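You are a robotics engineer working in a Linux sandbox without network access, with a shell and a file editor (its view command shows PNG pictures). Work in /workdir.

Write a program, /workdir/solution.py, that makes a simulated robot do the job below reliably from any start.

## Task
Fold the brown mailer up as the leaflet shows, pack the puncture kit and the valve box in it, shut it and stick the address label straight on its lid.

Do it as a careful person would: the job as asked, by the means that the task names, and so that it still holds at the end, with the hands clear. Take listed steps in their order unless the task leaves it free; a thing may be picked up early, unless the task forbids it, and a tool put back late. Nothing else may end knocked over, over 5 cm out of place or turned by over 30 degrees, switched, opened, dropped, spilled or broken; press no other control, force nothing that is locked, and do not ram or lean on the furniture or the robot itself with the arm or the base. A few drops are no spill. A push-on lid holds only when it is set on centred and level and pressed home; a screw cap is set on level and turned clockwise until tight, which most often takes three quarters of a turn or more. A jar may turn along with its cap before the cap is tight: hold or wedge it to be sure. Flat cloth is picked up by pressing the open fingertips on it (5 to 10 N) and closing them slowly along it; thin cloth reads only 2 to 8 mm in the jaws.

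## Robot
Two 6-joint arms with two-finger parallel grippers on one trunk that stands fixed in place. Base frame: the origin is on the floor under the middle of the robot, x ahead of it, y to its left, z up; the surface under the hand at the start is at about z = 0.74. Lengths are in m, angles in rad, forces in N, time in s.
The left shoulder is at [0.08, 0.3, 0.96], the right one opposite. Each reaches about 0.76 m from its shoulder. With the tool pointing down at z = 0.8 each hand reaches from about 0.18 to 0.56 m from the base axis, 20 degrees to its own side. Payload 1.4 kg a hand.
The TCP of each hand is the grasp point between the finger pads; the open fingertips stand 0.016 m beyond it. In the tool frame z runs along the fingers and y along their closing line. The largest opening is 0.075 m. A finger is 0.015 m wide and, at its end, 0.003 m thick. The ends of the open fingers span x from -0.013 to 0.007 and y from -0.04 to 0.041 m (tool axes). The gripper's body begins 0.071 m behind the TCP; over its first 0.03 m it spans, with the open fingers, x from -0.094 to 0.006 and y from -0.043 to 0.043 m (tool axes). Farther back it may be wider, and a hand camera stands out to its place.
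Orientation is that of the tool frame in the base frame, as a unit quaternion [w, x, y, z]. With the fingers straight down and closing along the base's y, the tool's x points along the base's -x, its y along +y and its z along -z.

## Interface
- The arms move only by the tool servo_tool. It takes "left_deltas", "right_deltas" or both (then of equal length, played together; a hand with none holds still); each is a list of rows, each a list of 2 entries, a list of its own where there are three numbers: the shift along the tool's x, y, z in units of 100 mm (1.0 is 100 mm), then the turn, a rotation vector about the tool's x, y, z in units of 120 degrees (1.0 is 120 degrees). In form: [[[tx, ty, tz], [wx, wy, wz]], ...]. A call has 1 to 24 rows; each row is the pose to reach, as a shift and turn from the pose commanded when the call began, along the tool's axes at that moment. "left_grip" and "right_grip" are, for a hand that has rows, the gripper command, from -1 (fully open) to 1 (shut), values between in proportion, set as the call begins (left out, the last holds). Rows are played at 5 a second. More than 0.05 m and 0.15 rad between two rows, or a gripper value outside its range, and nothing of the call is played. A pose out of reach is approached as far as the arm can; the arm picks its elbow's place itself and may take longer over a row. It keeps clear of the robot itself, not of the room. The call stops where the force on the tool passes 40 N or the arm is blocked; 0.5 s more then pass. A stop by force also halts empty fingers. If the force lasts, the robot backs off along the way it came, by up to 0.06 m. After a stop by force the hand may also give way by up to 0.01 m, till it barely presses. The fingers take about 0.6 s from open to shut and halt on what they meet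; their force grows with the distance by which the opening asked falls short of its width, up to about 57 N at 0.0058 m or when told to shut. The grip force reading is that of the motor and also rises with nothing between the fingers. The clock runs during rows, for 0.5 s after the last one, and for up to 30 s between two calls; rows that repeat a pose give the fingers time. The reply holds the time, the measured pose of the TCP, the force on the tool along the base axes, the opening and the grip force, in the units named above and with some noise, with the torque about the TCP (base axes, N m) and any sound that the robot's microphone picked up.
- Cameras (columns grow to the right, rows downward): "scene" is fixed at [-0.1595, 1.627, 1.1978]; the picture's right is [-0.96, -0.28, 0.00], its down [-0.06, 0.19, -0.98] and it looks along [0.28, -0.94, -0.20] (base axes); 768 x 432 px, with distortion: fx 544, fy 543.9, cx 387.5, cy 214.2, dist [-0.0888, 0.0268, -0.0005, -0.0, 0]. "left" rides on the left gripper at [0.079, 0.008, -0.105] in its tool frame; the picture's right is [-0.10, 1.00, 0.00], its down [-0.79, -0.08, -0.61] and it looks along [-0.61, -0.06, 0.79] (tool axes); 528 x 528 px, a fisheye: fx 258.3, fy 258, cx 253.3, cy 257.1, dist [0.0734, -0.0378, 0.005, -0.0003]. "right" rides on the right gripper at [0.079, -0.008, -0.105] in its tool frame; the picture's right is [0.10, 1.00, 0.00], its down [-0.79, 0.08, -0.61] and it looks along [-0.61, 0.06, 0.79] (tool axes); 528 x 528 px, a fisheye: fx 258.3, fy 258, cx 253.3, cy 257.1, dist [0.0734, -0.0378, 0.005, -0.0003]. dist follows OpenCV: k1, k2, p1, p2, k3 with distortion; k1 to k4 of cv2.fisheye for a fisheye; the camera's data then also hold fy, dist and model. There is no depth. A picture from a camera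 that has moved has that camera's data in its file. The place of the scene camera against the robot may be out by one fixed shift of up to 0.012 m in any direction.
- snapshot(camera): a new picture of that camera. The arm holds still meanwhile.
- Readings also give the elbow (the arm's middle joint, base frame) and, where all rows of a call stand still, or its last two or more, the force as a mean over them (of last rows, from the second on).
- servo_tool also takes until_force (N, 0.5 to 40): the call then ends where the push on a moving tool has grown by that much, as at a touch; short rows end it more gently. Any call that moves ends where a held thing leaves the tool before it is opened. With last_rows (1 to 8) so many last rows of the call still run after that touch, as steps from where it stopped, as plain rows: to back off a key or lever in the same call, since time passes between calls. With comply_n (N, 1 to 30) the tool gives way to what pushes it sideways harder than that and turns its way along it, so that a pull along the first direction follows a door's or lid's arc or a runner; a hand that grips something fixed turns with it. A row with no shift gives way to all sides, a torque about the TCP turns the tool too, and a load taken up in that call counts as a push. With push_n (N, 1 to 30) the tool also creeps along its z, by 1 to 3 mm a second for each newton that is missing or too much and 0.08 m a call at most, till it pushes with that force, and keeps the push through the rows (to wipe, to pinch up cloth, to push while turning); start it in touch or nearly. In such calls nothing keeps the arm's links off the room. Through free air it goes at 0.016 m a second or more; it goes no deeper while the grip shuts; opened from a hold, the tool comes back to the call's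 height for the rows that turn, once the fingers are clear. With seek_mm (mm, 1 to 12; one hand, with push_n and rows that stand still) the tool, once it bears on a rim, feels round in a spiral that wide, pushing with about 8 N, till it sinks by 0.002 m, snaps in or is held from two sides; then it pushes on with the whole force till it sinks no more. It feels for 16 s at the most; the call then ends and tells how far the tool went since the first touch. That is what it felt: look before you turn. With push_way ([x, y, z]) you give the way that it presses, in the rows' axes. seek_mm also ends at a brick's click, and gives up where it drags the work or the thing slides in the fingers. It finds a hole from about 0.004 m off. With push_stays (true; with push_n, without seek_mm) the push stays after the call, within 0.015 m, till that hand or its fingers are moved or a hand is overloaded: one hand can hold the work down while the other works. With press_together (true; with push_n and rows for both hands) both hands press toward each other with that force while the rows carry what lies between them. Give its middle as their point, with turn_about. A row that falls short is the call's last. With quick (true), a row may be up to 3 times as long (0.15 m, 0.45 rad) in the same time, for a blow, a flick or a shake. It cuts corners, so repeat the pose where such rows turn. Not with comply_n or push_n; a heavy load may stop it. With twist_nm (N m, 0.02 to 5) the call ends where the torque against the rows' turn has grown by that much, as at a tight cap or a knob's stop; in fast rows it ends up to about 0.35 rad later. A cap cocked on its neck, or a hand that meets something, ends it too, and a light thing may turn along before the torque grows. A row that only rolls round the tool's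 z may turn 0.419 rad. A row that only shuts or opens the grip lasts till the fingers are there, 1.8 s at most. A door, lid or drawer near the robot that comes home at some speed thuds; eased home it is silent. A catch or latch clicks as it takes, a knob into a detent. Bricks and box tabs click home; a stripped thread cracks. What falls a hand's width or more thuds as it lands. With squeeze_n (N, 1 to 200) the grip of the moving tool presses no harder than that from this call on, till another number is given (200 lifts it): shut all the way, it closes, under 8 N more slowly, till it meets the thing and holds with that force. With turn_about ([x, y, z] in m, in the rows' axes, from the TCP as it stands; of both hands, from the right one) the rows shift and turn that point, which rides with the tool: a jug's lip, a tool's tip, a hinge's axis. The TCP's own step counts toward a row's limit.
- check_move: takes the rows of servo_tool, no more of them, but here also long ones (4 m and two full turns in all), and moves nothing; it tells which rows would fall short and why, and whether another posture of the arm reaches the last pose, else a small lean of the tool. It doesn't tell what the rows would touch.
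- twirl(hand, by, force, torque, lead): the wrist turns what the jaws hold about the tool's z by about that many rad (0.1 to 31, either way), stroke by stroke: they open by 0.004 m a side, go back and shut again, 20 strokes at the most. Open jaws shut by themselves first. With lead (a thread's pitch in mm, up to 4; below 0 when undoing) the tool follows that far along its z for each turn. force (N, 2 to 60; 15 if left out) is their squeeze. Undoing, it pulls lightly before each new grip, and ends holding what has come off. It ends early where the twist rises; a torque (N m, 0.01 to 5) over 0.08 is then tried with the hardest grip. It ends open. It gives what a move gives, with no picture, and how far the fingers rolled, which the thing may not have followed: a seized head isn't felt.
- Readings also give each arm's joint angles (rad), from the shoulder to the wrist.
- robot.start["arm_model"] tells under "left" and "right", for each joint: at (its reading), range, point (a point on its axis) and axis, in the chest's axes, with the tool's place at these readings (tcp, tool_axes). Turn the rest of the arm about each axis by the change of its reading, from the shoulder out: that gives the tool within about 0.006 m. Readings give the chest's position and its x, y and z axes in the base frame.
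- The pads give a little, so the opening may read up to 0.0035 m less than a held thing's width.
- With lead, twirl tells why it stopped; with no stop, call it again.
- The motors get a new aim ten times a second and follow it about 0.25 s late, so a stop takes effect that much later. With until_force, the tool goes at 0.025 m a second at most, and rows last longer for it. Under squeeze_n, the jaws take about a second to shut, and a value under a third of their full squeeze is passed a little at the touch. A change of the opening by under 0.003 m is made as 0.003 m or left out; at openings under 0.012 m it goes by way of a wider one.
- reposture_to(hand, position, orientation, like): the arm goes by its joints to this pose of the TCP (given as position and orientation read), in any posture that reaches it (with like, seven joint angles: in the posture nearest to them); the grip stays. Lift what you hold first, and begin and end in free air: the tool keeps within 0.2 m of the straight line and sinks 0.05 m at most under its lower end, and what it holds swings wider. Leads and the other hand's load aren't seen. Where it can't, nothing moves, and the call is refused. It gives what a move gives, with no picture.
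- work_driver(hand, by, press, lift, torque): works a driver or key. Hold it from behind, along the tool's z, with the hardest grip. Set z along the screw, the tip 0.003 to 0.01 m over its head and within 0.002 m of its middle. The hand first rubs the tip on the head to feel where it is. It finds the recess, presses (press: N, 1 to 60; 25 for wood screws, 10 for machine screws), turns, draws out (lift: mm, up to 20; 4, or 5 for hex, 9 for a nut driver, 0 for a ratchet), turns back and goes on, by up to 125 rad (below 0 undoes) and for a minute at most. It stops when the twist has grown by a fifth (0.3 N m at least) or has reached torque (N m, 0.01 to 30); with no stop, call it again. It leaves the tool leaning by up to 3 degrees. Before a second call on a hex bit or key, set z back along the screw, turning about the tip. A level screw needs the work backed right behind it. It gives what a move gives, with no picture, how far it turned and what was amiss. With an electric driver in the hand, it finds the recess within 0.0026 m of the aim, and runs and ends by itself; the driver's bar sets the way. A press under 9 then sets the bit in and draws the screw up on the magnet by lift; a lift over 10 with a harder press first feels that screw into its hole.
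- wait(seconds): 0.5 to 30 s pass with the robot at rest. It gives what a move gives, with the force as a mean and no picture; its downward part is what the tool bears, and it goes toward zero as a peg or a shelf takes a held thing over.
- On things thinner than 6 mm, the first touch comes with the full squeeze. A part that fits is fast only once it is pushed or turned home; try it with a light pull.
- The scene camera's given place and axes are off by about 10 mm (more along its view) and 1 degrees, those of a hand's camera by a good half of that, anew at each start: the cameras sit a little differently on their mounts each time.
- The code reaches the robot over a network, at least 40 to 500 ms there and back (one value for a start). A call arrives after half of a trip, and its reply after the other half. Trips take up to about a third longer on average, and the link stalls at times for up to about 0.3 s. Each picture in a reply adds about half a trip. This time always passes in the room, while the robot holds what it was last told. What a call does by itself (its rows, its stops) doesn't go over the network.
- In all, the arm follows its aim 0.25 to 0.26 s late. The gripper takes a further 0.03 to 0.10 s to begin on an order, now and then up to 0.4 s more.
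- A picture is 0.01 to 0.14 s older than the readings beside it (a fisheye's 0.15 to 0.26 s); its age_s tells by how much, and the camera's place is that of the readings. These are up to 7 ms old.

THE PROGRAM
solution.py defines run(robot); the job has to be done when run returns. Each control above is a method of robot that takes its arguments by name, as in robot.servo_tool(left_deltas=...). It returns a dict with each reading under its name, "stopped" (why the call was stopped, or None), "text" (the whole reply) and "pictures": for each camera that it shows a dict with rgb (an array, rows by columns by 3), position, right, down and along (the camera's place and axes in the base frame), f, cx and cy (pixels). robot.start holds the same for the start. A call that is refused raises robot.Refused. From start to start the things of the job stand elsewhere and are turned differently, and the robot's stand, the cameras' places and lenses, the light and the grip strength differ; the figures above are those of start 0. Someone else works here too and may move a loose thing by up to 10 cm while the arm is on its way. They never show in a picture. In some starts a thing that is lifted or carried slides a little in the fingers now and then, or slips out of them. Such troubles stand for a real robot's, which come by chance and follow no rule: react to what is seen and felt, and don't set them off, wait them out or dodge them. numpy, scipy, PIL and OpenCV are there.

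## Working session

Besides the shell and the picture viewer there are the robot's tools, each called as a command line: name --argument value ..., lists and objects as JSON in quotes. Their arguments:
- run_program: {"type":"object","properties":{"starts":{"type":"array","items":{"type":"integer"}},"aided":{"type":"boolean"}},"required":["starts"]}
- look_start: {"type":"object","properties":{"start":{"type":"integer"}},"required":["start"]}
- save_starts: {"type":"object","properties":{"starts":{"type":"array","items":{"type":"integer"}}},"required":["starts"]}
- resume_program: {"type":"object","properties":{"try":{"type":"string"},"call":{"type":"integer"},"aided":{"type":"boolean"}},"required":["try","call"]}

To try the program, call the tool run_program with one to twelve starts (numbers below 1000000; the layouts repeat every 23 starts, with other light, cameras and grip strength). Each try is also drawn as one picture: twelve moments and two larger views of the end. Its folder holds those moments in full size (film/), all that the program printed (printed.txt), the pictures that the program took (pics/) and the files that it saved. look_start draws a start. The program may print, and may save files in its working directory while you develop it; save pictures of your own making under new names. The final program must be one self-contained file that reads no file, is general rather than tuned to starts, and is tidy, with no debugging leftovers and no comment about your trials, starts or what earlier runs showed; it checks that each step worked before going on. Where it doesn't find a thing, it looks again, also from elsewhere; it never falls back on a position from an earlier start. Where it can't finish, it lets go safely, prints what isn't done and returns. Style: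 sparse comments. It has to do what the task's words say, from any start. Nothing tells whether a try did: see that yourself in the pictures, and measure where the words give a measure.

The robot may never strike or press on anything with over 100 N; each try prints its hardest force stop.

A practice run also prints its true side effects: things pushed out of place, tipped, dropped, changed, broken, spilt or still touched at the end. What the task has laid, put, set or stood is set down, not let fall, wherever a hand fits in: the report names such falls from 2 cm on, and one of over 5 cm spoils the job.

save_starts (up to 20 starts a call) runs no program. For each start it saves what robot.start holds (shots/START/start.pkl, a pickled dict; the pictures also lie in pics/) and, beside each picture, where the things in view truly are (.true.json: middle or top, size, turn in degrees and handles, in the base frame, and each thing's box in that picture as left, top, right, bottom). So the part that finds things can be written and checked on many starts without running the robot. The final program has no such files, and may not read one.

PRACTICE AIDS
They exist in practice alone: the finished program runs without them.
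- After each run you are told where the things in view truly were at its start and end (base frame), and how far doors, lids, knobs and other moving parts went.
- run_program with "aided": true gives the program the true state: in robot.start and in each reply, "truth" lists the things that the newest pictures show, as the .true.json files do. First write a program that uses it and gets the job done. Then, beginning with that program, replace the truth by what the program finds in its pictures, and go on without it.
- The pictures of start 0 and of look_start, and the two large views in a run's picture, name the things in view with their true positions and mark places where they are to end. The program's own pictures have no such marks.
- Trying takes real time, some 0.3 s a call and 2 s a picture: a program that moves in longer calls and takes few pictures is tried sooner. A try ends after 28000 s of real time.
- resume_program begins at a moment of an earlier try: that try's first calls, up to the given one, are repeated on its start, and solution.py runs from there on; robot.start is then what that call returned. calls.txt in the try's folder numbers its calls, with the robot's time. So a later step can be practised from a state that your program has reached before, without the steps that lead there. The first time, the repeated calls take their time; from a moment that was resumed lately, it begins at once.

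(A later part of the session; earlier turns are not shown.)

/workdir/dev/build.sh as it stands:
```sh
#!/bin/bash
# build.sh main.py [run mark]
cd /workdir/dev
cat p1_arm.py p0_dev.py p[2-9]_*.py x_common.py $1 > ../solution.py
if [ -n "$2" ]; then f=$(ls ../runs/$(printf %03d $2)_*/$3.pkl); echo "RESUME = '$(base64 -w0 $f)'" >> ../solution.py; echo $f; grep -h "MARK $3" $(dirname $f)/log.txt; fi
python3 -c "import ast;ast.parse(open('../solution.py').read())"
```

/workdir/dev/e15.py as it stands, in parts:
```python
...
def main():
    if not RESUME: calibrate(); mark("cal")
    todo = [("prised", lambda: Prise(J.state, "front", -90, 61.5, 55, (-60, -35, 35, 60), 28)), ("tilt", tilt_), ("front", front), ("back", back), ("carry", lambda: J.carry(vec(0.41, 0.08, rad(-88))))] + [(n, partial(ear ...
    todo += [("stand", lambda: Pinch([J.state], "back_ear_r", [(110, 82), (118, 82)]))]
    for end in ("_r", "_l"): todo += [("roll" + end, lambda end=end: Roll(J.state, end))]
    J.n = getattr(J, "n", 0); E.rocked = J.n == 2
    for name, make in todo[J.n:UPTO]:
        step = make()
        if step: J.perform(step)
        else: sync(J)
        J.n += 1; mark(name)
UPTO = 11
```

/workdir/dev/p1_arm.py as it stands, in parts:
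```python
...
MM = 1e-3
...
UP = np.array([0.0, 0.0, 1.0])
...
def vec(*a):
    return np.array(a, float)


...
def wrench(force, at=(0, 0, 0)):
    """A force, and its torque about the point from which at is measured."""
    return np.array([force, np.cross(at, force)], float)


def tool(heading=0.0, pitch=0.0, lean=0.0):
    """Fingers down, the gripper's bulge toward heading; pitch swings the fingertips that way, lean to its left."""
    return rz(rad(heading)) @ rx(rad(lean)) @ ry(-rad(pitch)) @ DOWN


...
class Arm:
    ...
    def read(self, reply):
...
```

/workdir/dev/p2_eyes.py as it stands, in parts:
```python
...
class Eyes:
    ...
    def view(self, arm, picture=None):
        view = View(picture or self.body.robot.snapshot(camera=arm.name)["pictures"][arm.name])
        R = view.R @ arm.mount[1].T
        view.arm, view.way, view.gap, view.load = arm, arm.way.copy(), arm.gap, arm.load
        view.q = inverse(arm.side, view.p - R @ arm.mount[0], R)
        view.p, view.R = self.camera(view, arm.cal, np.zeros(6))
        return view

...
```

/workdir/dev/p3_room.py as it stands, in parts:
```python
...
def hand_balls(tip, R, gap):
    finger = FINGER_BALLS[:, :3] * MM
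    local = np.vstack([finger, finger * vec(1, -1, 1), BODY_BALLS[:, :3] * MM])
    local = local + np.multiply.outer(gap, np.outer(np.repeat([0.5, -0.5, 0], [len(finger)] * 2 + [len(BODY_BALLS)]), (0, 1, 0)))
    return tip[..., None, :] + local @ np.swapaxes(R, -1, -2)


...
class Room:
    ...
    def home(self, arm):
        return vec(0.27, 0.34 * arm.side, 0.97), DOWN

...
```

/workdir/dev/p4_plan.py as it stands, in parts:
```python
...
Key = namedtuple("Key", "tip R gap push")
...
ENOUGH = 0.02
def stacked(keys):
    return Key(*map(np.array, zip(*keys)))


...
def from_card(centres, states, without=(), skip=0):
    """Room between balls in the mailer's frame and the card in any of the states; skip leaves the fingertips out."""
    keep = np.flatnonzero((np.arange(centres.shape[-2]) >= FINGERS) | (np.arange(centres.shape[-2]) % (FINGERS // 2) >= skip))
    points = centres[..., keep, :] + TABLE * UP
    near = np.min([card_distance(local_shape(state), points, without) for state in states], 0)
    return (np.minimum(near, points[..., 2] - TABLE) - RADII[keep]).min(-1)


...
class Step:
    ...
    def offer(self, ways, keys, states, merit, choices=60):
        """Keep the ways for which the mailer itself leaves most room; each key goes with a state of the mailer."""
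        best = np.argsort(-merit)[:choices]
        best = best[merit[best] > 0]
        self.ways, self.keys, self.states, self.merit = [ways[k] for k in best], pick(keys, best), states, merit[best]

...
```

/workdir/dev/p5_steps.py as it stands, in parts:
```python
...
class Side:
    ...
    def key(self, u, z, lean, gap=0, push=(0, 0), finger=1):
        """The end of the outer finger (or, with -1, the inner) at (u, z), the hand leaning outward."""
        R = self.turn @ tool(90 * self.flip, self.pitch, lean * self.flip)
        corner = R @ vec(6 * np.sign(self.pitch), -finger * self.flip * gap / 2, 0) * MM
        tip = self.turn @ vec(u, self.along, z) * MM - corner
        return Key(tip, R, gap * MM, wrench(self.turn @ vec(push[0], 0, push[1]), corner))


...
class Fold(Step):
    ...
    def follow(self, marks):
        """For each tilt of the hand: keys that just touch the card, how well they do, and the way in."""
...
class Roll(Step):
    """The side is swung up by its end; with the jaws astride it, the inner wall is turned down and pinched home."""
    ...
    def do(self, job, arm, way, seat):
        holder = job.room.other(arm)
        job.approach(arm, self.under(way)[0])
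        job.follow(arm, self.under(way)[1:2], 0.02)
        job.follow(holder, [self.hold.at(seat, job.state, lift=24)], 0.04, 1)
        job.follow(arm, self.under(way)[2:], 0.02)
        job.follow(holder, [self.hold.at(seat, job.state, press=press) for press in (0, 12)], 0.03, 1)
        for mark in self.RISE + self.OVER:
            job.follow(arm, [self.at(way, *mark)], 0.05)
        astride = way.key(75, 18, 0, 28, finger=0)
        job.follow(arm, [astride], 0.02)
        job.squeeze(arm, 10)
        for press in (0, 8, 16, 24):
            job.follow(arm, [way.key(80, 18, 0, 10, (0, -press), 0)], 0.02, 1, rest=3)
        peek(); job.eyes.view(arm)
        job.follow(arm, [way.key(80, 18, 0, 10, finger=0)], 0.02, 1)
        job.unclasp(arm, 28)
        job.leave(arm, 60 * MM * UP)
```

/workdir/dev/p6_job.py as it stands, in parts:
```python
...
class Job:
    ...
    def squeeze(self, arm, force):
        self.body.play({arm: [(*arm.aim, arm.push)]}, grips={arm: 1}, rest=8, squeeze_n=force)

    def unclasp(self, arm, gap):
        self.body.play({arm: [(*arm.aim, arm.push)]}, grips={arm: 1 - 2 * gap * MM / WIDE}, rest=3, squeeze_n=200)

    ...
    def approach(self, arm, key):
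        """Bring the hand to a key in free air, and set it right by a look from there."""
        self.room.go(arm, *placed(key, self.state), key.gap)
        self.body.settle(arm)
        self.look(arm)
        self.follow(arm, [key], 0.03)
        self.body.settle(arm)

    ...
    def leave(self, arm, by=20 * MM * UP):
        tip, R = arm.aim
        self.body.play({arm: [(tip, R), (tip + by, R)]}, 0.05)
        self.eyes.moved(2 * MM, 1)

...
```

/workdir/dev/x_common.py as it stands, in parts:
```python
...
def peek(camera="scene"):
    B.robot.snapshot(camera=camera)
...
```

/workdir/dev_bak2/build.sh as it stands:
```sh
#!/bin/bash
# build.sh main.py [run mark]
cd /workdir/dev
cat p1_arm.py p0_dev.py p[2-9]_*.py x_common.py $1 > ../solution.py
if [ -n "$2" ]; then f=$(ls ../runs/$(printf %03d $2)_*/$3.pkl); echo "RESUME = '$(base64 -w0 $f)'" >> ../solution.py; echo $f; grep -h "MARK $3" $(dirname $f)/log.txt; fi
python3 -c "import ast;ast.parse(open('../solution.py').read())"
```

```bash
cd /workdir/dev; cat p4_plan.py; cat lg.sh ev.sh show.py off.py
```

```text
# ---------------------------------------------------------------- choosing how to do a step

# A fingertip pose in the mailer's frame, with the jaws' gap and the force to exert.
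Key = namedtuple("Key", "tip R gap push")
Plan = namedtuple("Plan", "score arm way seat")
TILTS = np.array([tool(*a) for a in product(range(0, 360, 30), (-20, 0, 20, 40), (-45, -30, -15, 0, 15, 30, 45))])
TURNS = np.arccos(np.clip((np.einsum("aij,bij->ab", TILTS, TILTS) - 1) / 2, -1, 1))
ENOUGH = 0.02


def stacked(keys):
    return Key(*map(np.array, zip(*keys)))


def pick(keys, index):
    return Key(*(a[index] for a in keys))


def placed(key, pose):
    """The key's fingertip pose in the room, for a mailer at pose (x, y, yaw)."""
    turn = rz(pose[..., 2])
    return apply(turn, key.tip) + pose[..., :3] * vec(1, 1, 0) + TABLE * UP, turn @ key.R


def stylus(point, R, push=(0, 0, 0)):
    """The shut fingers with their lowest corner at point (mm)."""
    corner = vec(-6 * np.tanh(20 * R[2, 0]), 0, 0)
    return Key((vec(*point) - R @ corner) * MM, R, 0.0, wrench(push))


def bent(state, **angles):
    state = state.copy()
    for name, angle in angles.items():
        state[2 + INDEX[name]] = rad(angle)
    return state


def local_shape(state):
    return Shape(np.r_[0, 0, 0, state[3:]])


def from_card(centres, states, without=(), skip=0):
    """Room between balls in the mailer's frame and the card in any of the states; skip leaves the fingertips out."""
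    keep = np.flatnonzero((np.arange(centres.shape[-2]) >= FINGERS) | (np.arange(centres.shape[-2]) % (FINGERS // 2) >= skip))
    points = centres[..., keep, :] + TABLE * UP
    near = np.min([card_distance(local_shape(state), points, without) for state in states], 0)
    return (np.minimum(near, points[..., 2] - TABLE) - RADII[keep]).min(-1)


def ease_at(room, arm, keys, pose):
    """The room that an arm has at the keys, and the balls that it fills; those of its links as they are commanded."""
    q = inverse(arm.side, *placed(keys, pose))
    told = q + joint_loads(arm.side, q, keys.push @ rz(-pose[..., 2])) * (1 / STIFFNESS + FLEX)
    centres, as_told = balls(arm.side, q, keys.gap), balls(arm.side, told, keys.gap)
    ease = np.minimum.reduce([0.1 * leeway(q), 0.1 * leeway(told) + 0.01, room.free(centres),
                              (SHELF.distance(as_told) - SHELF_MARGIN - RADII).min(-1)])
    return ease, np.where(LINK[:, None], as_told, centres)


def links_from_card(centres, state, pose):
    return (card_distance(Shape(np.r_[pose[:3], state[3:]]), centres[..., LINK, :]) - RADII[LINK]).min(-1)


class Step:
    """One piece of work: the ways to go about it, the keys of each, and how the other hand may hold the mailer."""
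    hold = None

    def offer(self, ways, keys, states, merit, choices=60):
        """Keep the ways for which the mailer itself leaves most room; each key goes with a state of the mailer."""
        best = np.argsort(-merit)[:choices]
        best = best[merit[best] > 0]
        self.ways, self.keys, self.states, self.merit = [ways[k] for k in best], pick(keys, best), states, merit[best]

    def ease(self, room, arm, keys, pose):
        ease, centres = ease_at(room, arm, keys, pose)
        links = [links_from_card(centres[:, k], state, pose) for k, state in enumerate(self.states)]
        return np.minimum(ease, np.transpose(links)), centres

    def candidates(self, room, arm, pose):
        ease, centres = self.ease(room, arm, self.keys, pose)
        return [(min(e, ENOUGH, m) + 0.1 * (min(e, 0.05) + m), arm, *rest)
                for e, m, *rest in zip(ease.min(1), self.merit, self.ways, centres)]

    def best(self, room, pose):
        found = [way for arm in room.body.arms for way in self.candidates(room, arm, pose)]
        best, seats = Plan(-1, None, None, None), {}
        for score, arm, way, worker in sorted(found, key=lambda f: -f[0])[:10]:
            seat = None
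            if self.hold and score > best.score:
                if arm not in seats:
                    seats[arm] = self.hold.seats(room, room.other(arm), pose, self.states[::2])
                some, ease, centres = seats[arm]
                ease = np.min([ease] + [apart(centres, pose) for pose in worker], 0)
                seat = self.hold.ways[some[ease.argmax()]]
                score = min(score, min(ease.max(), ENOUGH) + 0.2 * ease.max())
            if score > best.score:
                best = Plan(score, arm, way, seat)
        return best


class Hold(Step):
    """Ways for a hand to keep the mailer in place; the last key of each is the one that is held."""

    def seats(self, room, arm, pose, states):
        ease, centres = ease_at(room, arm, self.keys, pose)
        ease = np.minimum(ease.min(1), self.merit)
        some = np.argsort(-ease)[:250]
        links = [links_from_card(centres[some, -1], state, pose) for state in states]
        return some, np.min([ease[some]] + links, 0), centres[some, -1]


# ---------------------------------------------------------------- where to put the mailer

GRID = np.stack(np.meshgrid(np.arange(0.26, 0.63, 0.015), np.arange(-0.24, 0.34, 0.015), rad(np.arange(-180, 180, 7.5)),
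                            indexing="ij"), -1)
CORNERS = vec(*product((-0.083, 0.083), (-0.062, 0.062), [0]))


def wrap(angle):
    return (angle + np.pi) % (2 * np.pi) - np.pi


def between(a, b, count):
    step = b - a
    step[2] = wrap(step[2])
    return a + np.linspace(0, 1, count)[:, None] * step


def travel(a, b):
    return norm((b - a)[..., :2]) + 0.15 * np.abs(wrap((b - a)[..., 2]))


class Floor:
    """The poses to which the mailer, folded as it is, can be slid without meeting anything."""

    def __init__(self, room, state):
        self.room, self.start = room, state[:3]
        shape, cell = Shape(np.r_[0, 0, 0, state[3:]]), 2 * MM
        outside = np.ones((400, 400), np.uint8)
        for R, t, outline in zip(shape.R, shape.t, OUTLINES):
            cv2.fillConvexPoly(outside, np.int32(np.round((outline @ R[:2, :2].T + t[:2]) / cell + 200)), 0)
        self.field, self.cell = cv2.distanceTransform(outside, cv2.DIST_L2, 5) * cell, cell
        self.least = min(0.014, self.clearance(self.start) - 2 * MM)
        self.poses = np.vstack([GRID.reshape(-1, 3), self.start])
        clear = self.clearance(self.poses)
        index = np.arange(len(self.poses) - 1).reshape(GRID.shape[:3])
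        near = np.flatnonzero(travel(self.start, self.poses) < 0.03)
        pairs = [(index[1:], index[:-1]), (index[:, 1:], index[:, :-1]), (index, np.roll(index, 1, 2)),
                 (near, np.full_like(near, len(self.poses) - 1))]
        a, b = (np.concatenate([pair[k].ravel() for pair in pairs]) for k in (0, 1))
        tight = np.minimum(clear[a], clear[b])
        a, b, tight = (v[tight > self.least] for v in (a, b, tight))
        cost = (travel(self.poses[a], self.poses[b]) + 1e-6) * (1 + 200 * np.maximum(0.025 - tight, 0))
        self.cost, self.before = dijkstra(coo_matrix((cost, (a, b)), (len(clear),) * 2), False, len(clear) - 1, True)
        self.cost[clear < 0.014] = np.inf

    def clearance(self, poses):
        points = np.vstack([block.outline() for block in self.room.blocks.values()] + [vec(0.1, 0, 0)])
        local = (points - poses[..., None, :]) @ rz(poses[..., 2])
        cells = np.clip(np.round(local[..., :2] / self.cell + 200).astype(int), 0, 399)
        feet = CORNERS @ rz(-poses[..., 2]) + poses[..., None, :]
        return np.minimum(self.field[cells[..., 1], cells[..., 0]].min(-1), self.room.on_table(feet).min(-1) + 0.015)

    def next_stop(self, goal, most):
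        """The farthest pose on the way to the goal that one straight slide reaches."""
        way = [goal]
        while self.before[way[-1]] >= 0:
            way.append(self.before[way[-1]])
        least = min(self.clearance(self.poses[way]).min(), 0.02) - 3 * MM
        for pose in self.poses[way[:-1]]:
            if travel(self.start, pose) <= most and self.clearance(between(self.start, pose, 15)).min() > least:
                return pose
        return self.poses[way[-2]]

    def place_for(self, options, later=()):
        """The nearest pose at which a step has room, preferably one that suits the later steps too."""
        spots = np.flatnonzero(np.isfinite(self.cost[:-1]) & (np.indices(GRID.shape[:3]).reshape(3, -1) % 2 == 0).all(0))
        poses = self.poses[spots]
        lack = 2 * ENOUGH - options.survey(self.room, poses)
        cost = self.cost[spots] + 40 * lack
        some = np.argsort(cost)[:250]
        for other in later:
            cost[some] += 10 * np.clip(ENOUGH - other.survey(self.room, poses[some]), 0, ENOUGH)
        best = -1, None
        for k in some[np.argsort(cost[some])[:25]]:
            best = max(best, (options.best(self.room, poses[k]).score, spots[k]))
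            if best[0] > ENOUGH:
                break
        return best


PRESS_POINTS = {"base": [(x, y) for x in (-65, 65) for y in (-42, 42)], "front": [(-45, -92), (45, -92)],
                "back": [(-45, 90), (45, 90)], "lid": [(x, y) for x in (-52, 52) for y in (150, 212)],
                "outer_l": [(-115, -35), (-115, 35)], "outer_r": [(115, -35), (115, 35)],
                "inner_l": [(-175, 0)], "inner_r": [(175, 0)]}


def sliders(room, state, goal):
    """A fingertip of each hand on the flat card, to slide it to the goal: their room, and their keys."""
    flat = [name for name in PRESS_POINTS if (np.abs(state[3:][MOVES_WITH[INDEX[name]][1:]]) < rad(12)).all()]
    keys = stacked([stylus((*point, CARD), R, -5 * UP) for name in flat for point in PRESS_POINTS[name] for R in TILTS[TILTS[:, 2, 2] < -0.8]])
    merit = 2 * from_card(hand_balls(*keys[:3]), [state], skip=3)
    poses, found = between(state[:3], goal, 3), []
    for arm in room.body.arms:
        ease, centres = ease_at(room, arm, Key(*(a[:, None] for a in keys)), poses)
        ease = np.minimum(ease.min(1), np.minimum(merit, 0.035)) - 0.02 * keys.R[:, 2, 2] - 0.02
        order = np.argsort(-ease)
        point = order // (TILTS[:, 2, 2] < -0.8).sum()
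        some = np.concatenate([order[point == p][:3] for p in np.unique(point)])
        found.append((some, ease[some], centres[some]))
    (a, ease_a, left), (b, ease_b, right) = found
    lever = norm(keys.tip[a][:, None] - keys.tip[b])
    score = np.minimum(np.minimum.outer(ease_a, ease_b), (lever - 0.13) / 2)
    for j in range(len(b)):
        score[:, j] = np.min([score[:, j]] + [apart(left[:, k], right[j, k]) for k in range(3)], 0)
    i, j = np.unravel_index((score - 0.02 * lever).argmax(), score.shape)
    return score[i, j], [Key(*(v[k] for v in keys)) for k in (a[i], b[j])]
#!/bin/bash
# lg.sh [from-pattern] [max lines]
d=$(ls -d /workdir/runs/* | sort | tail -1); [ -n "$3" ] && d=$(ls -d /workdir/runs/$3*)
awk -v p="${1:-.}" '$0 ~ p {f=1} f' $d/log.txt | grep -v "^ *route\| snap [a-z]* $" | cut -c1-190 | sed 's/  */ /g' | head -${2:-80}
#!/bin/bash
# ev.sh [from] [to] [run]: only the events of the log
d=$(ls -d /workdir/runs/* | sort | tail -1); [ -n "$3" ] && d=$(ls -d /workdir/runs/$3*)
awk -v p="${1:-.}" -v q="${2:-ZZZZ}" '$0 ~ p {f=1} f {print} f && $0 ~ q {exit}' $d/log.txt | grep "PLAN\|SYNC\|!!\|MARK\|=" | sed -E 's/^([0-9]+ [lr]) .* g [0-9.]+\/[0-9]+ (w\[[^]]*\])?/\1/; s/  */ /g' | cut -c1-150
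import sys,glob,cv2,numpy as np,os
def last(): return sorted(glob.glob('/workdir/runs/*'),key=lambda d:int(os.path.basename(d).split('_')[0]))[-1]
if __name__=='__main__':
    # show.py [run] [first] [last] [cols] [size]
    a=sys.argv[1:]+[None]*5
    d=last() if a[0] in (None,'-') else glob.glob(f'/workdir/runs/{int(a[0]):03d}_*')[0]
    fs=[f for f in sorted(glob.glob(d+'/pics/*.png')) if not os.path.basename(f).startswith('000')]
    fs=fs[int(a[1] or 0):int(a[2]) if a[2] not in (None,'-') else None]; cols=int(a[3] or 4); S=int(a[4] or 440)
    ims=[]
    for f in fs:
        im=cv2.imread(f)
        if 'scene' in f:
            im=im[:,120:552]
        else: im=im[::-1,::-1]
        im=cv2.resize(im,(S,S),interpolation=cv2.INTER_AREA); cv2.putText(im,os.path.basename(f)[:-4],(3,16),0,0.55,(0,255,255),1); ims.append(im)
    while len(ims)%cols: ims.append(ims[0]*0)
    cv2.imwrite('/workdir/tmp/a.png',np.vstack([np.hstack(ims[i:i+cols]) for i in range(0,len(ims),cols)]))
    print(d,len(fs))
# offline helpers: load solution as module with a fake robot
import pickle,sys,os,json,glob,time,types
os.chdir('/workdir/tmp')
S=types.ModuleType('S'); sys.modules['S']=S
exec(compile(open('/workdir/solution.py').read(),'solution.py','exec'),S.__dict__)
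np=S.np
S.log=print
def truth(n):
    T={}
    for f in glob.glob(f'/workdir/shots/{n}/**/*.true.json',recursive=True):
        d=json.load(open(f))
        for t in (d if isinstance(d,list) else d['things']): T[t['name']]=t
    return T
def job(n,true=True):
    r=types.SimpleNamespace(start=pickle.load(open(f'/workdir/shots/{n}/start.pkl','rb')))
    J=S.Job(r); T=truth(n)
    if true:
        t=T['address label']; T['label feeder']=dict(centre=np.array(t['centre'])+S.rz(np.radians(t['yaw']))@[0,0.026,0],yaw=t['yaw'])
        t=T['brown mailer']; J.eyes.moved(0.003,1,(t['centre'][0],t['centre'][1],np.radians(t['yaw'])))
        for name,key,size in (("feeder","label feeder",(0.125,0.125,0.08)),("kit","puncture kit",(0.095,0.05,0.016)),("valves","valve box",(0.085,0.045,0.016))):
            if key in T: J.room.blocks[name]=S.Block(*T[key]['centre'][:2],np.radians(T[key]['yaw']),size)
    return J,T
def why(J,arm,keys,st):
    q=S.inverse(arm.side,*S.placed(keys,st)); c=S.balls(arm.side,q,keys.gap)
    out={'lee':round(float(S.leeway(q).min()),2)}
    for n,d in [('shelf',S.SHELF.distance(c)-0.012),('table',np.where(np.arange(c.shape[-2])>=S.FINGERS,c[...,2]-S.TABLE,1))]+[(n,b.distance(c)) for n,b in J.room.blocks.items()]:
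        d=d-S.RADII; i=np.unravel_index(d.argmin(),d.shape); 
        if d.min()<0.03: out[n]=(round(d.min()*1e3),tuple(map(int,i)))
    return out
def ckpt(run,name):
    import io
    class U(pickle.Unpickler):
        def find_class(s,m,n): return getattr(S,n) if hasattr(S,n) and not m.startswith('numpy') else super().find_class(m,n)
    c,J,T,l=U(open(glob.glob(f'/workdir/runs/{run:03d}_*/{name}.pkl')[0],'rb')).load()
    S.J,S.B,S.E=J,J.body,J.eyes; S.TRUTH.update(T)
    return J
```

```bash
cd /workdir/dev; ./lg.sh PLAN 70 048; echo; ./lg.sh PLAN 70 049 | tail -32
```

```text
PLAN inner_r 22.6 right [1, -15, 20] seat ((0, -88), 1, -45)
243 r [ 408. -161.1 229.7] e [ 0.9 0.1 -0.3] F [-1. -0. -1.] g 40.3/0 
244 l [ 1.3 -80.8 65.2] e [ 1.3 -0.4 -0.1] F [-1. -1. 1.] g 35.9/0 
 fit 88 off [-6.9 2.4] 0.9 {}
246 l [ 1.8 -80. 65.4] e [1.8 0.4 0.2] F [-0. -2. 0.] g 35.9/0 
247 l [ 2.3 -68.6 27.4] e [2.3 0.4 0.5] F [-0. -1. 2.] g 35.9/0 
248 l [ 3.3 -66.6 28.2] e [3.3 2.4 1.3] F [-0. -0. 1.] g 2.6/25 mailer=(412, 77, 742, -87, 0) back=84
249 l [ 4.5 -58.5 29.7] e [4.5 3.4 1.7] F [ 0. -1. 3.] g 2.6/25 mailer=(411, 77, 742, -87, 0) front=89
250 r [217.2 -9.5 14.6] e [ 2. -0.1 1. ] F [1. 0. 0.] g 0.0/40 mailer=(411, 77, 741, -87, 0)
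 fit 150 off [-8.1 5. ] 0.9 {}
252 r [216.2 -8.9 13.9] e [1. 0.5 0.3] F [ 0. -3. 1.] g 0.0/40 
253 r [211.2 -7.2 4.4] e [-0. 2.2 1.8] F [-0. 0. 0.] g 0.0/40 
254 l [ 3.7 -61.9 52.6] e [3.7 0.2 0.6] F [ 0. -1. -2.] g 2.6/25 mailer=(408, 79, 754, -87, 11) front=78 back=82
255 r [191.5 -11.1 2.7] e [ 2.2 -1.7 0.1] F [ 5. -2. 3.] g 0.0/40 mailer=(408, 80, 754, -87, 11) front_ear_r=91 outer_r=1
256 l [ 6.7 -62.1 31.6] e [ 6.7 -0.1 3.6] F [ 1. 0. 13.] g 2.6/24 w[ 0.3 -2. -0.9] mailer=(408, 81, 742, -87, 0) front=89 inner_r=2 top_r=2 outer_r=5 back=81
257 r [192. -11.9 8.7] e [-1. -2.5 -1.5] F [ 0. 2. -1.] g 0.0/40 top_r=3 outer_r=6
258 r [181.7 -12.1 39.9] e [ 0.8 -2.8 -0.8] F [ 2. -1. -2.] g 0.0/40 inner_r=9 top_r=10 outer_r=15
259 r [160.5 -10.3 68.8] e [-1. -0.9 1.5] F [ 2. -1. -1.] g 10.0/0 mailer=(408, 82, 742, -87, 0) inner_r=10 top_r=11 outer_r=36
260 r [141.9 -9.9 80.4] e [-2.4 -0.5 -0.5] F [ 1. -0. -3.] g 30.0/0 inner_r=7 top_r=8 outer_r=57
261 r [120.8 -10.2 86.1] e [-1.9 -0.8 0.6] F [ 2. -2. 0.] g 49.6/0 outer_r=74
262 r [ 92.3 -13. 79.6] e [-1. -3.7 -1.2] F [ 3. -1. 1.] g 65.9/0 inner_r=10 top_r=12 outer_r=90 back_ear_r=90
263 r [ 73.2 -11.4 69.9] e [-2.5 -2.1 -0.7] F [ 2. -2. 1.] g 68.8/0 top_r=37 inner_r=14 back_ear_r=91
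264 r [ 65.8 -10.1 59.7] e [-2.2 -0.8 -1.8] F [ 1. -2. 3.] g 65.9/0 top_r=63 back_ear_r=92 back=82
265 r [ 65.7 -10. 42.3] e [ 2.3 -0.7 -3.1] F [ 1. -2. 3.] g 57.7/0 mailer=(408, 82, 741, -87, 0) top_r=81 inner_r=32 outer_r=88 back_ear_r=90 back=83
266 r [72.3 -9.1 26. ] e [ 5.1 0.3 -1.3] F [ 1. -1. 1.] g 47.0/1 mailer=(408, 82, 742, -87, 0) inner_r=57 top_r=91 back=84
267 r [75. -9.1 20.9] e [ 4. 0.3 -0. ] F [-0. -2. 2.] g 35.2/0 outer_r=89 inner_r=70 top_r=92 back=85
268 r [ 72.5 -10.1 19.5] e [-2. -0.7 2. ] F [ 0. -2. 1.] g 26.3/1 mailer=(408, 81, 742, -87, 0) front_ear_r=90 back_ear_r=89
269 r [ 68.2 -10.6 13.6] e [-3.8 -1.2 1.5] F [ 1. -1. 2.] g 32.2/1 inner_r=64
270 r [ 68.2 -10.6 13.6] e [-3.8 -1.2 1.5] F [ 2. -2. 2.] g 32.2/0 
271 r [ 72.3 -10. 14.3] e [-2.7 -0.6 1.2] F [-1. 2. 0.] g 20.7/9 inner_r=84 top_r=82
272 r [ 74.9 -10.3 14.4] e [-2.6 -0.9 1.4] F [ 0. -0. 0.] g 14.1/6 front=90 inner_r=103 outer_r=90 top_r=71 back_ear_r=90
 !! stopped in row 3 (right hand): the held thing left the tool; the commanded pose is now the measured one ['stopped in row 3 (right hand): the held thing left the tool; the commanded pos
 slip ignored
273 r [ 77.3 -11.3 13. ] e [-2.2 -1.9 -0.1] F [ 1. -0. -0.] g 13.3/0 inner_r=108 top_r=70
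 !! stopped in row 2 (right hand): the held thing left the tool; the commanded pose is now the measured one ['stopped in row 2 (right hand): the held thing left the tool; the commanded pos
 slip ignored
274 r [78.2 -9.9 13.4] e [-1.8 -0.5 0.3] F [-0. -0. -0.] g 8.5/58 mailer=(409, 81, 742, -87, 0) inner_r=110
277 r [78.2 -9.8 13.4] e [-1.8 -0.4 0.4] F [-0. -1. 0.] g 28.5/1 front=89 outer_r=89 inner_r=99 back_ear_r=89
278 r [80.4 -7.2 73.3] e [0.4 2.2 0.3] F [ 1. -0. -1.] g 28.5/0 mailer=(410, 79, 743, -87, 1) inner_r=61 top_r=52 front_ear_r=89 outer_r=51 back_ear_r=88 back=84 outer_l=1
 SYNC {'front': 89, 'back': 85, 'front_ear_r': 89, 'back_ear_r': 89, 'outer_r': 51, 'top_r': 53, 'inner_r': 61, 'front_ear_l': 89, 'back_ear_l': 87}
280 r [ 409.4 -162.4 231. ] e [-0.7 -0.1 1. ] F [-1. 2. 0.] g 28.5/0 
282 l [ 26.1 -31.7 71.3] e [26.1 30.3 43.3] F [-0. 2. -1.] g 2.6/25 w[ 8.2 -8.1 -1.2] mailer=(440, 52, 771, -88, 14) front=69 inner_r=60 outer_l=2 back=81 top_r=51 top_l=1
283 l [ 29. -30.5 75. ] e [29. 31.6 47. ] F [-1. 1. -1.] g 39.6/0 w[ 8.6 -9.1 -1.5] mailer=(443, 54, 741, -88, 0) outer_r=50 back=79 outer_l=0
284 l [ 26.4 -36. 123.4] e [26.4 27. 50.4] F [-1. -0. -2.] g 39.6/0 w[ 9. -9.5 -1.7] 
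MARK roll_r 284
PLAN inner_l 18.4 left [-1, 5, 30] seat ((0, -88), -1, 45)
285 l [-263.4 -93.2 225.9] e [ 4.6 17.8 -4.1] F [ 1. -0. -1.] g 39.6/0 w[ 9.4 -10.6 -1.6] 
286 r [ -0.3 -63.3 67.5] e [-0.3 -0.4 -0.5] F [ 1. -1. 1.] g 35.5/0 
 fit 6 off [-42.2 27.3] 2.3 {'front': (93, 69), 'back': (85, 79)}
288 r [ -0.9 -62.8 67.7] e [-0.9 0.1 -0.3] F [1. 0. 1.] g 35.5/0 
289 r [ -1.2 -56.3 30.7] e [-1.2 3.9 2.7] F [ 1. -1. 0.] g 35.5/0 mailer=(442, 54, 741, -88, 0) front=67
290 r [ -1.3 -56.7 29.2] e [-1.3 3.5 1.3] F [ 0. -2. 1.] g 35.5/0 mailer=(440, 54, 741, -88, 0)
291 r [ -1.3 -60.1 28.2] e [-1.3 0.1 0.3] F [-1. -0. 2.] g 35.5/0 mailer=(437, 54, 741, -87, 0) front=66
292 r [ -1.7 -60.9 28.1] e [-1.7 -0.7 0.2] F [1. 1. 3.] g 2.6/25 mailer=(411, 53, 741, -87, 0) front=92 back=77
293 r [ -2.2 -61. 30.2] e [-2.2 1. 2.2] F [-1. 3. 3.] g 2.6/25 mailer=(411, 53, 742, -87, 0) front=89
294 l [-175.5 50.7 39.2] e [40.3 50.5 24.8] F [1. 0. 1.] g 0.0/44 w[ 9.2 -9.7 -1.4] front=88
295 l [-181. 42.2 35.6] e [34.9 42. 21.2] F [ 0. 2. -2.] g 0.0/45 w[ 8.4 -9.2 -0.9] 
296 l [-181. 42.1 35.5] e [34.9 41.9 21.1] F [ 0. 1. -1.] g 0.0/44 w[ 8.4 -9.2 -0.9] 
 fit 33 off [-10.9 28.9] 0.6 {'back': (85, 77)}
298 l [-182.5 47.2 38.3] e [33.3 47. 24. ] F [ 1. -2. 2.] g 0.0/45 w[ 9. -9. -0.6] 
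299 l [-183.4 45.4 37.5] e [32.5 45.2 23.1] F [ 0. 1. -2.] g 0.0/44 w[ 8.9 -8.8 -0.7] 
300 l [-183.4 45.4 37.5] e [32.5 45.2 23.1] F [-0. 1. -1.] g 0.0/44 w[ 8.9 -8.8 -0.7] 
301 l [-176.6 42.4 26.7] e [35.3 42.2 23.3] F [-0. -1. 2.] g 0.0/45 w[ 8.2 -9.1 -0.9] 
302 r [ 2.5 -66.6 45.7] e [ 2.5 -4.7 -6.2] F [ 0. -0. -2.] g 2.6/24 mailer=(404, 50, 751, -87, 7) front=83 outer_l=1
303 l [-153. 39.1 28.5] e [36.9 38.9 25.2] F [-0. 1. -1.] g 0.0/44 w[ 7.4 -9.8 -1.2] 
304 r [ -4.9 -62.5 32.6] e [-4.9 -0.5 4.6] F [ 2. -0. 17.] g 2.6/24 w[0. 1.4 0.5] mailer=(407, 53, 742, -87, 0) front=89
305 l [-159.8 44.6 39.4] e [33.8 44.4 28.5] F [ 0. -1. 1.] g 0.0/44 w[ 8.8 -8.9 -1.3] 
306 l [-152.4 38.4 71.4] e [29.1 38.2 29.9] F [-0. 1. -1.] g 0.0/45 w[ 8.9 -9.7 -0.9] 
307 l [-135.2 34.1 102.6] e [26.8 33.9 34.5] F [-1. 2. -2.] g 10.0/0 w[ 9.1 -10.2 -1.5] 
308 l [-121.6 31.3 116.8] e [23.3 31.1 35.3] F [-1. 2. -2.] g 30.0/0 w[ 9.1 -10. -1.1] 

256 r [214.5 -9.9 13.4] e [-0.8 -0.5 -0.2] F [-1. 1. -2.] g 0.0/40 
257 r [210.1 -11.8 2.4] e [-1.2 -2.4 -0.2] F [ 1. -2. 2.] g 0.0/40 
258 l [ 0.5 -60.8 52.6] e [0.5 1.3 0.7] F [ 1. 0. -2.] g 2.6/25 mailer=(409, 80, 754, -87, 11) front=78 outer_r=1 back=82
259 r [191. -11.4 2.4] e [ 1.7 -2. -0.3] F [ 7. -3. 6.] g 0.0/40 mailer=(409, 81, 754, -86, 11) front_ear_r=91
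260 l [ 3.8 -60.9 31.1] e [3.8 1.3 3.1] F [ 0. 1. 15.] g 2.6/24 w[ 0.5 -1.4 -0.6] mailer=(409, 82, 742, -86, 0) front=89 inner_r=2 top_r=2 outer_r=4 back=81
261 r [191.2 -11.1 9. ] e [-1.8 -1.8 -1.2] F [0. 1. 1.] g 0.0/39 top_r=3 outer_r=6
262 r [181.4 -11.5 39.1] e [ 0.6 -2.2 -1.6] F [ 3. -2. -1.] g 0.0/40 inner_r=9 top_r=10 outer_r=15
263 r [158.7 -10. 67.9] e [-2.8 -0.6 0.6] F [ 1. -1. -2.] g 10.0/0 inner_r=10 top_r=11 outer_r=37
264 r [141.7 -10.1 79.4] e [-2.6 -0.8 -1.4] F [ 1. -1. -2.] g 30.0/0 inner_r=7 top_r=8 outer_r=56
265 r [120.6 -10.6 84.9] e [-2.1 -1.3 -0.7] F [ 2. -2. 0.] g 50.0/0 outer_r=74
266 r [ 91.5 -12.4 78.7] e [-1.7 -3.1 -2.1] F [ 3. -2. 0.] g 65.9/0 inner_r=10 top_r=12 outer_r=90 back_ear_r=90
267 r [ 72.7 -10.8 69.5] e [-3. -1.4 -1.1] F [ 2. -1. 2.] g 68.8/1 top_r=37 inner_r=14 back_ear_r=91
268 r [ 65.4 -10.4 59.4] e [-2.6 -1. -2.2] F [ 2. -1. 1.] g 65.9/1 top_r=64 back_ear_r=92 back=82
269 r [ 63.8 -10.7 44. ] e [ 0.4 -1.3 -1.4] F [ 2. -1. 3.] g 57.7/1 top_r=81 inner_r=28 back_ear_r=94 back=83
270 r [71.2 -9.6 24.2] e [ 4. -0.2 -3.1] F [ 1. -2. 1.] g 47.0/1 outer_r=88 front_ear_r=90 inner_r=53 top_r=94 back_ear_r=90 back=85
271 r [ 73.1 -10. 19.1] e [ 2.2 -0.6 -1.8] F [ 1. -2. 2.] g 35.2/1 outer_r=89 inner_r=65 top_r=96 back=86
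272 r [ 70.3 -10.7 18.1] e [-4.2 -1.4 0.6] F [ 0. -3. 2.] g 26.3/1 mailer=(409, 81, 742, -87, 0)
273 r [ 70.8 -11.1 20.2] e [-4.2 -1.7 0.2] F [ 1. -1. -2.] g 26.3/1 inner_r=62
274 r [ 71.4 -11.1 20.1] e [-3.6 -1.8 0.1] F [ 1. -0. -0.] g 22.9/10 inner_r=68 top_r=93
275 r [ 72.1 -11.6 20.1] e [-7.9 -2.3 0.1] F [-3. 1. -0.] g 22.6/7 inner_r=69 back_ear_r=89 back=85
276 r [70.5 -9.9 21.9] e [-9.5 -0.5 1.9] F [-3. 1. 9.] g 21.5/8 w[0. 2.1 0.5] mailer=(409, 81, 741, -87, 0) inner_r=73 top_r=90
277 r [69.1 -8.7 22.8] e [-10.9 0.7 2.7] F [-1. -0. 14.] g 21.5/8 w[0.5 2.4 0.5] inner_r=74
278 r [68.9 -9.1 19.8] e [-11.1 0.2 -0.3] F [-1. -0. 21.] g 21.8/12 w[0.5 2.5 0.5] top_r=89
281 r [ 72.4 -12.5 15.8] e [-7.6 -3.2 -4.3] F [-0. -0. -1.] g 21.5/8 w[-0.4 2. 0.4] mailer=(409, 81, 742, -87, 0) inner_r=78 top_r=87
282 r [ 72.5 -12.4 16. ] e [-7.5 -3.1 -4. ] F [-1. -0. -1.] g 28.5/1 w[-0.4 2. 0.4] inner_r=74
283 r [ 77.5 -11.6 77.3] e [-2.5 -2.3 -2.7] F [ 0. -1. -2.] g 28.5/0 inner_r=45 top_r=58 front_ear_r=89 outer_r=56 back_ear_r=88 back=84
 SYNC {'front': 89, 'back': 85, 'front_ear_r': 89, 'back_ear_r': 90, 'outer_r': 56, 'top_r': 58, 'inner_r': 45, 'front_ear_l': 89, 'back_ear_l': 87}
285 r [ 410.4 -159.8 228.1] e [-1.8 1.6 -1.9] F [0. 2. 1.] g 28.5/0 inner_r=43 outer_r=43 top_r=53
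286 l [ 1.9 -60.4 28. ] e [ 1.9 1.8 -0. ] F [ 0. 2. -2.] g 2.6/24 mailer=(408, 81, 742, -86, 0)
287 l [ 0.6 -59.2 28.3] e [0.6 3. 0.4] F [ 0. 0. -1.] g 39.6/0 mailer=(409, 82, 741, -86, 0) front=82
288 l [ -0.2 -62.1 72.6] e [-0.2 1.2 -0.4] F [-1. 0. -3.] g 39.6/0 
MARK roll_r 288
```

```bash
cd /workdir; ls; ls runs/049_start13; ls tmp | head -80
```

```text
dev
dev_bak1
dev_bak2
pics
runs
shots
solution.py
start0
tmp
calls.txt
film
film.png
log.txt
ov_245_l.jpg
ov_254_r.jpg
pics
printed.txt
rec.pkl
roll_r.pkl
solution.py
a.png
b.png
blank.png
cams.pkl
col.pkl
log.txt
m0.png
m12.png
m16.png
m4.png
m8.png
scenes.png
t1.py
t2.py
t3.py
t4.py
t5.py
t6.py
t7.py
t8.py
```

```bash
cd /workdir/dev; python3 - <<'E'
s=open('p5_steps.py').read()
i=s.index("        astride = way.key(75, 18, 0, 28, finger=0)")
s=s[:i]+'''        job.follow(arm, [way.key(75, 11, 0, 28, finger=0)], 0.02)
        for force in (18, 28, 14):
            job.squeeze(arm, force)
            job.follow(arm, [way.key(79, 11, 0, 10, finger=0)], 0.02, 1, rest=3)
        for press in (8, 16, 24):
            job.follow(arm, [way.key(80, 11, 0, 10, (0, -press), 0)], 0.02, 1, rest=3)
        peek(); job.eyes.view(arm)
        job.follow(arm, [way.key(80, 11, 0, 10, finger=0)], 0.02, 1)
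        job.unclasp(arm, 28)
        job.leave(arm, 60 * MM * UP)
'''
open('p5_steps.py','w').write(s)
E
./build.sh e15.py 47 stand
```

```text
../runs/047_start13/stand.pkl
MARK stand 242
```

resume_program --try "runs/047_start13" --call 242 --aided true

```text
start 13: the program ran to its end; ended at 623 s after 46 calls; force stops 0; side effects: none; picture: runs/050_start13/film.png
truly, at the start (base frame, m): brown mailer middle [0.39, -0.017, 0.741], turned -42.0 degrees; puncture kit middle [0.247, 0.293, 0.748], turned 168.0 degrees; brown mailer inside top [0.393, -0.014, 0.743], turned -42.0 degrees; valve box middle [0.396, 0.38, 0.748], turned 95.0 degrees; address label middle [0.316, -0.325, 0.815], turned -114.0 degrees; brown mailer front wall middle [0.331, -0.083, 0.741], turned to 0.0 degrees (shut 90.0, open 0.0); brown mailer right front ear middle [0.412, -0.154, 0.741], turned to -0.0 degrees (shut 90.0, open 0.0); brown mailer left front ear middle [0.252, -0.012, 0.741], turned to -0.0 degrees (shut 90.0, open 0.0); brown mailer left back ear middle [0.368, 0.12, 0.741], turned to 0.0 degrees (shut 90.0, open 0.0); brown mailer left lid wing middle [0.44, 0.177, 0.741], turned to 0.0 degrees (shut 90.0, open 0.0); brown mailer left inner wall middle [0.261, 0.097, 0.741], turned to 0.0 degrees (shut 90.0, open 0.0); brown mailer right outer wall middle [0.473, -0.091, 0.741], turned to 0.0 degrees (shut 90.0, open 0.0); brown mailer left wall top middle [0.284, 0.077, 0.741], turned to 0.0 degrees (shut 90.0, open 0.0); brown mailer left outer wall middle [0.307, 0.057, 0.741], turned to 0.0 degrees (shut 90.0, open 0.0); brown mailer right wall top middle [0.496, -0.111, 0.741], turned to 0.0 degrees (shut 90.0, open 0.0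); label feeder middle [0.34, -0.335, 0.777], turned -114.0 degrees
truly, at the end (base frame, m): brown mailer middle [0.405, 0.086, 0.741], turned -86.0 degrees; puncture kit middle [0.288, 0.344, 0.748], turned 168.0 degrees; brown mailer inside top [0.409, 0.086, 0.743], turned -86.0 degrees; valve box middle [0.396, 0.38, 0.748], turned 95.0 degrees; address label middle [0.316, -0.325, 0.815], turned -114.0 degrees; brown mailer front wall middle [0.343, 0.082, 0.769], turned to 89.1 degrees (shut 90.0, open 0.0); brown mailer left front ear middle [0.365, 0.164, 0.768], turned to 88.7 degrees (shut 90.0, open 0.0); brown mailer right front ear middle [0.375, 0.003, 0.768], turned to 89.5 degrees (shut 90.0, open 0.0); brown mailer right wall top middle [0.41, 0.005, 0.797], turned to 77.3 degrees (shut 90.0, open 0.0); brown mailer right inner wall middle [0.41, 0.009, 0.771], turned to 101.7 degrees (shut 90.0, open 0.0); brown mailer right outer wall middle [0.41, 0.002, 0.769], turned to 89.6 degrees (shut 90.0, open 0.0); brown mailer left back ear middle [0.437, 0.169, 0.77], turned to 86.9 degrees (shut 90.0, open 0.0); brown mailer back wall middle [0.469, 0.09, 0.769], turned to 84.5 degrees (shut 90.0, open 0.0); brown mailer lid middle [0.477, 0.09, 0.856], turned to 0.4 degrees (shut 90.0, open 0.0); brown mailer right back ear middle [0.447, 0.008, 0.77], turned to 89.5 degrees (shut 90.0, open 0.0); brown mailer left outer wall middle [0.398, 0.196, 0.742], turned to 0.1 degrees (shut 90.0, open 0.0)
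truly, parts that move: brown mailer front wall turns from 90 (shut) to 0 (open) degrees: 0 at the start, 0 to 89.8 on the way, 89.1 at the end; brown mailer right front ear turns from 90 (shut) to 0 (open) degrees: -0 at the start, -0 to 91.6 on the way, 89.5 at the end; brown mailer left front ear turns from 90 (shut) to 0 (open) degrees: -0 at the start, -0 to 88.7 on the way, 88.7 at the end; brown mailer left back ear turns from 90 (shut) to 0 (open) degrees: 0 at the start, 0 to 87 on the way, 86.9 at the end; brown mailer left lid wing turns from 90 (shut) to 0 (open) degrees: 0 at the start, 0 to 0.9 on the way, 0.9 at the end; brown mailer left inner wall turns from 90 (shut) to 0 (open) degrees: 0 at the start, 0 to 0 on the way, -0 at the end; brown mailer right outer wall turns from 90 (shut) to 0 (open) degrees: 0 at the start, 0 to 90.5 on the way, 89.6 at the end; brown mailer left wall top turns from 90 (shut) to 0 (open) degrees: 0 at the start, 0 to 0 on the way, -0 at the end
mark roll_r 288
```

```bash
cd /workdir/dev; ./lg.sh "^270" 40; python3 show.py - -2 - 2 700
```

```text
270 r [72.2 -9.9 17.9] e [-2.8 -0.6 4.8] F [ 1. -0. 4.] g 18.5/15 mailer=(406, 84, 741, -87, 0) inner_r=90 outer_r=90 top_r=78 back_ear_r=90 back=85
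271 r [74. -9.7 18.7] e [-5. -0.3 5.6] F [-0. -1. 4.] g 13.7/13 inner_r=102 top_r=71
272 r [75.2 -9.9 18.8] e [-3.8 -0.5 5.8] F [-2. 1. 1.] g 8.9/28 inner_r=105 top_r=75
273 r [75.2 -9.9 18.9] e [-3.8 -0.5 5.8] F [-2. 0. 1.] g 8.9/28 
274 r [75.2 -9.8 18.8] e [-3.8 -0.5 5.8] F [-2. -0. 2.] g 8.9/28 
275 r [75.2 -9.8 18.8] e [-3.8 -0.5 5.8] F [-3. 1. 2.] g 8.9/28 
276 r [73.7 -8. 20.4] e [-6.3 1.4 7.3] F [-2. 1. 9.] g 8.9/28 
277 r [72.1 -6.2 22. ] e [-7.9 3.1 8.9] F [-3. 1. 19.] g 8.9/29 w[1. 1.6 0.6] top_r=76
278 r [72. -6.8 21.9] e [-8. 2.5 8.8] F [-0. -2. 25.] g 8.9/29 w[1.1 1.6 0.6] inner_r=104
279 snap scene top_r=77
281 r [ 76.2 -10.6 17.9] e [-3.8 -1.2 4.8] F [-1. -2. 1.] g 8.9/29 inner_r=103
282 r [ 76.3 -10.4 17.9] e [-3.7 -1.1 4.8] F [ 0. -0. 1.] g 27.8/0 mailer=(406, 84, 742, -87, 0) inner_r=102
283 r [ 79.5 -10.5 71.6] e [-0.5 -1.1 -1.5] F [ 0. -1. -2.] g 27.8/0 
 SYNC {'front': 89, 'back': 85, 'front_ear_r': 90, 'back_ear_r': 90, 'outer_r': 90, 'top_r': 77, 'inner_r': 102, 'front_ear_l': 89, 'back_ear_l': 87}
285 r [ 415.2 -159.1 229.3] e [-0.1 -0.5 -0.7] F [-1. 1. 0.] g 27.8/0 
286 l [ 2.8 -61. 27.7] e [ 2.8 1.2 -0.2] F [ 0. 2. -1.] g 2.2/25 mailer=(405, 86, 742, -86, 0)
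287 l [ 2. -60.5 27.6] e [ 2. 1.7 -0.4] F [ 0. 1. -1.] g 40.3/0 mailer=(405, 86, 741, -86, 0) back=84
288 l [ 1.6 -60.8 73.5] e [1.6 2.5 0.5] F [ 0. 1. -2.] g 40.3/0 
MARK roll_r 288
/workdir/runs/050_start13 2
```

View /workdir/runs/050_start13/film.png

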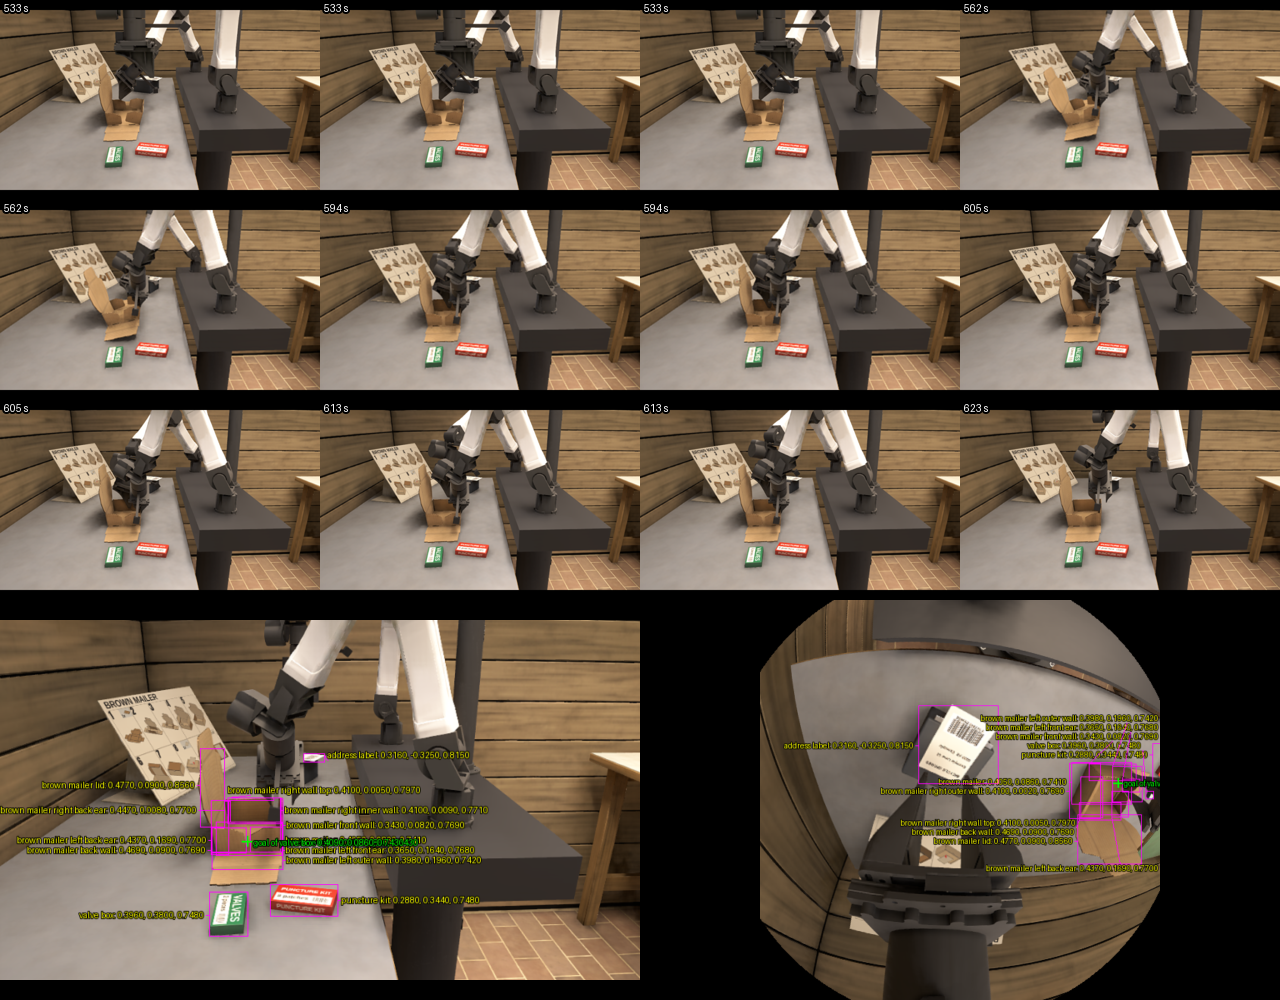

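```bash
cd /workdir/dev; cat >> p5_steps.py <<'E'


class Seat(Step):
    """The fingertips, set across a rolled wall's top, press its tabs home."""

    def __init__(self, state, end):
        self.name, self.x = "top" + end, 79 if end == "_r" else -79
        ways = [tool(heading, pitch, lean) for heading, pitch, lean in product((0, 180), (-8, 0, 8), range(-40, 41, 10))]
        keys = stacked([stacked([self.at(R, 72), self.at(R, 58, 22)]) for R in ways])
        self.offer(ways, keys, [state] * 2, np.minimum(2 * from_card(hand_balls(*keys[:3]), [state], skip=3).min(1), ENOUGH)
                   - 0.01 * (1 + keys.R[:, 0, 2, 2]))

    def at(self, R, z, force=0):
        return Key(vec(self.x, -8, z) * MM, R, 0.0, wrench(-force * UP))

    def do(self, job, arm, way, seat):
        job.approach(arm, self.at(way, 70))
        for force in (0, 6, 12, 18, 24, 30):
            job.follow(arm, [self.at(way, 58, force)], 0.02, rest=2)
        peek(); job.eyes.view(arm)
        job.leave(arm)
E
python3 - <<'E'
s=open('e15.py').read()
s=s.replace('''todo += [("roll" + end, lambda end=end: Roll(J.state, end))]''','''todo += [("roll" + end, lambda end=end: Roll(J.state, end)), ("seat" + end, lambda end=end: Seat(J.state, end))]''').replace("UPTO = 11","UPTO = 12")
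open('e15.py','w').write(s)
E
./build.sh e15.py 50 roll_r
```

```text
../runs/050_start13/roll_r.pkl
MARK roll_r 288
```

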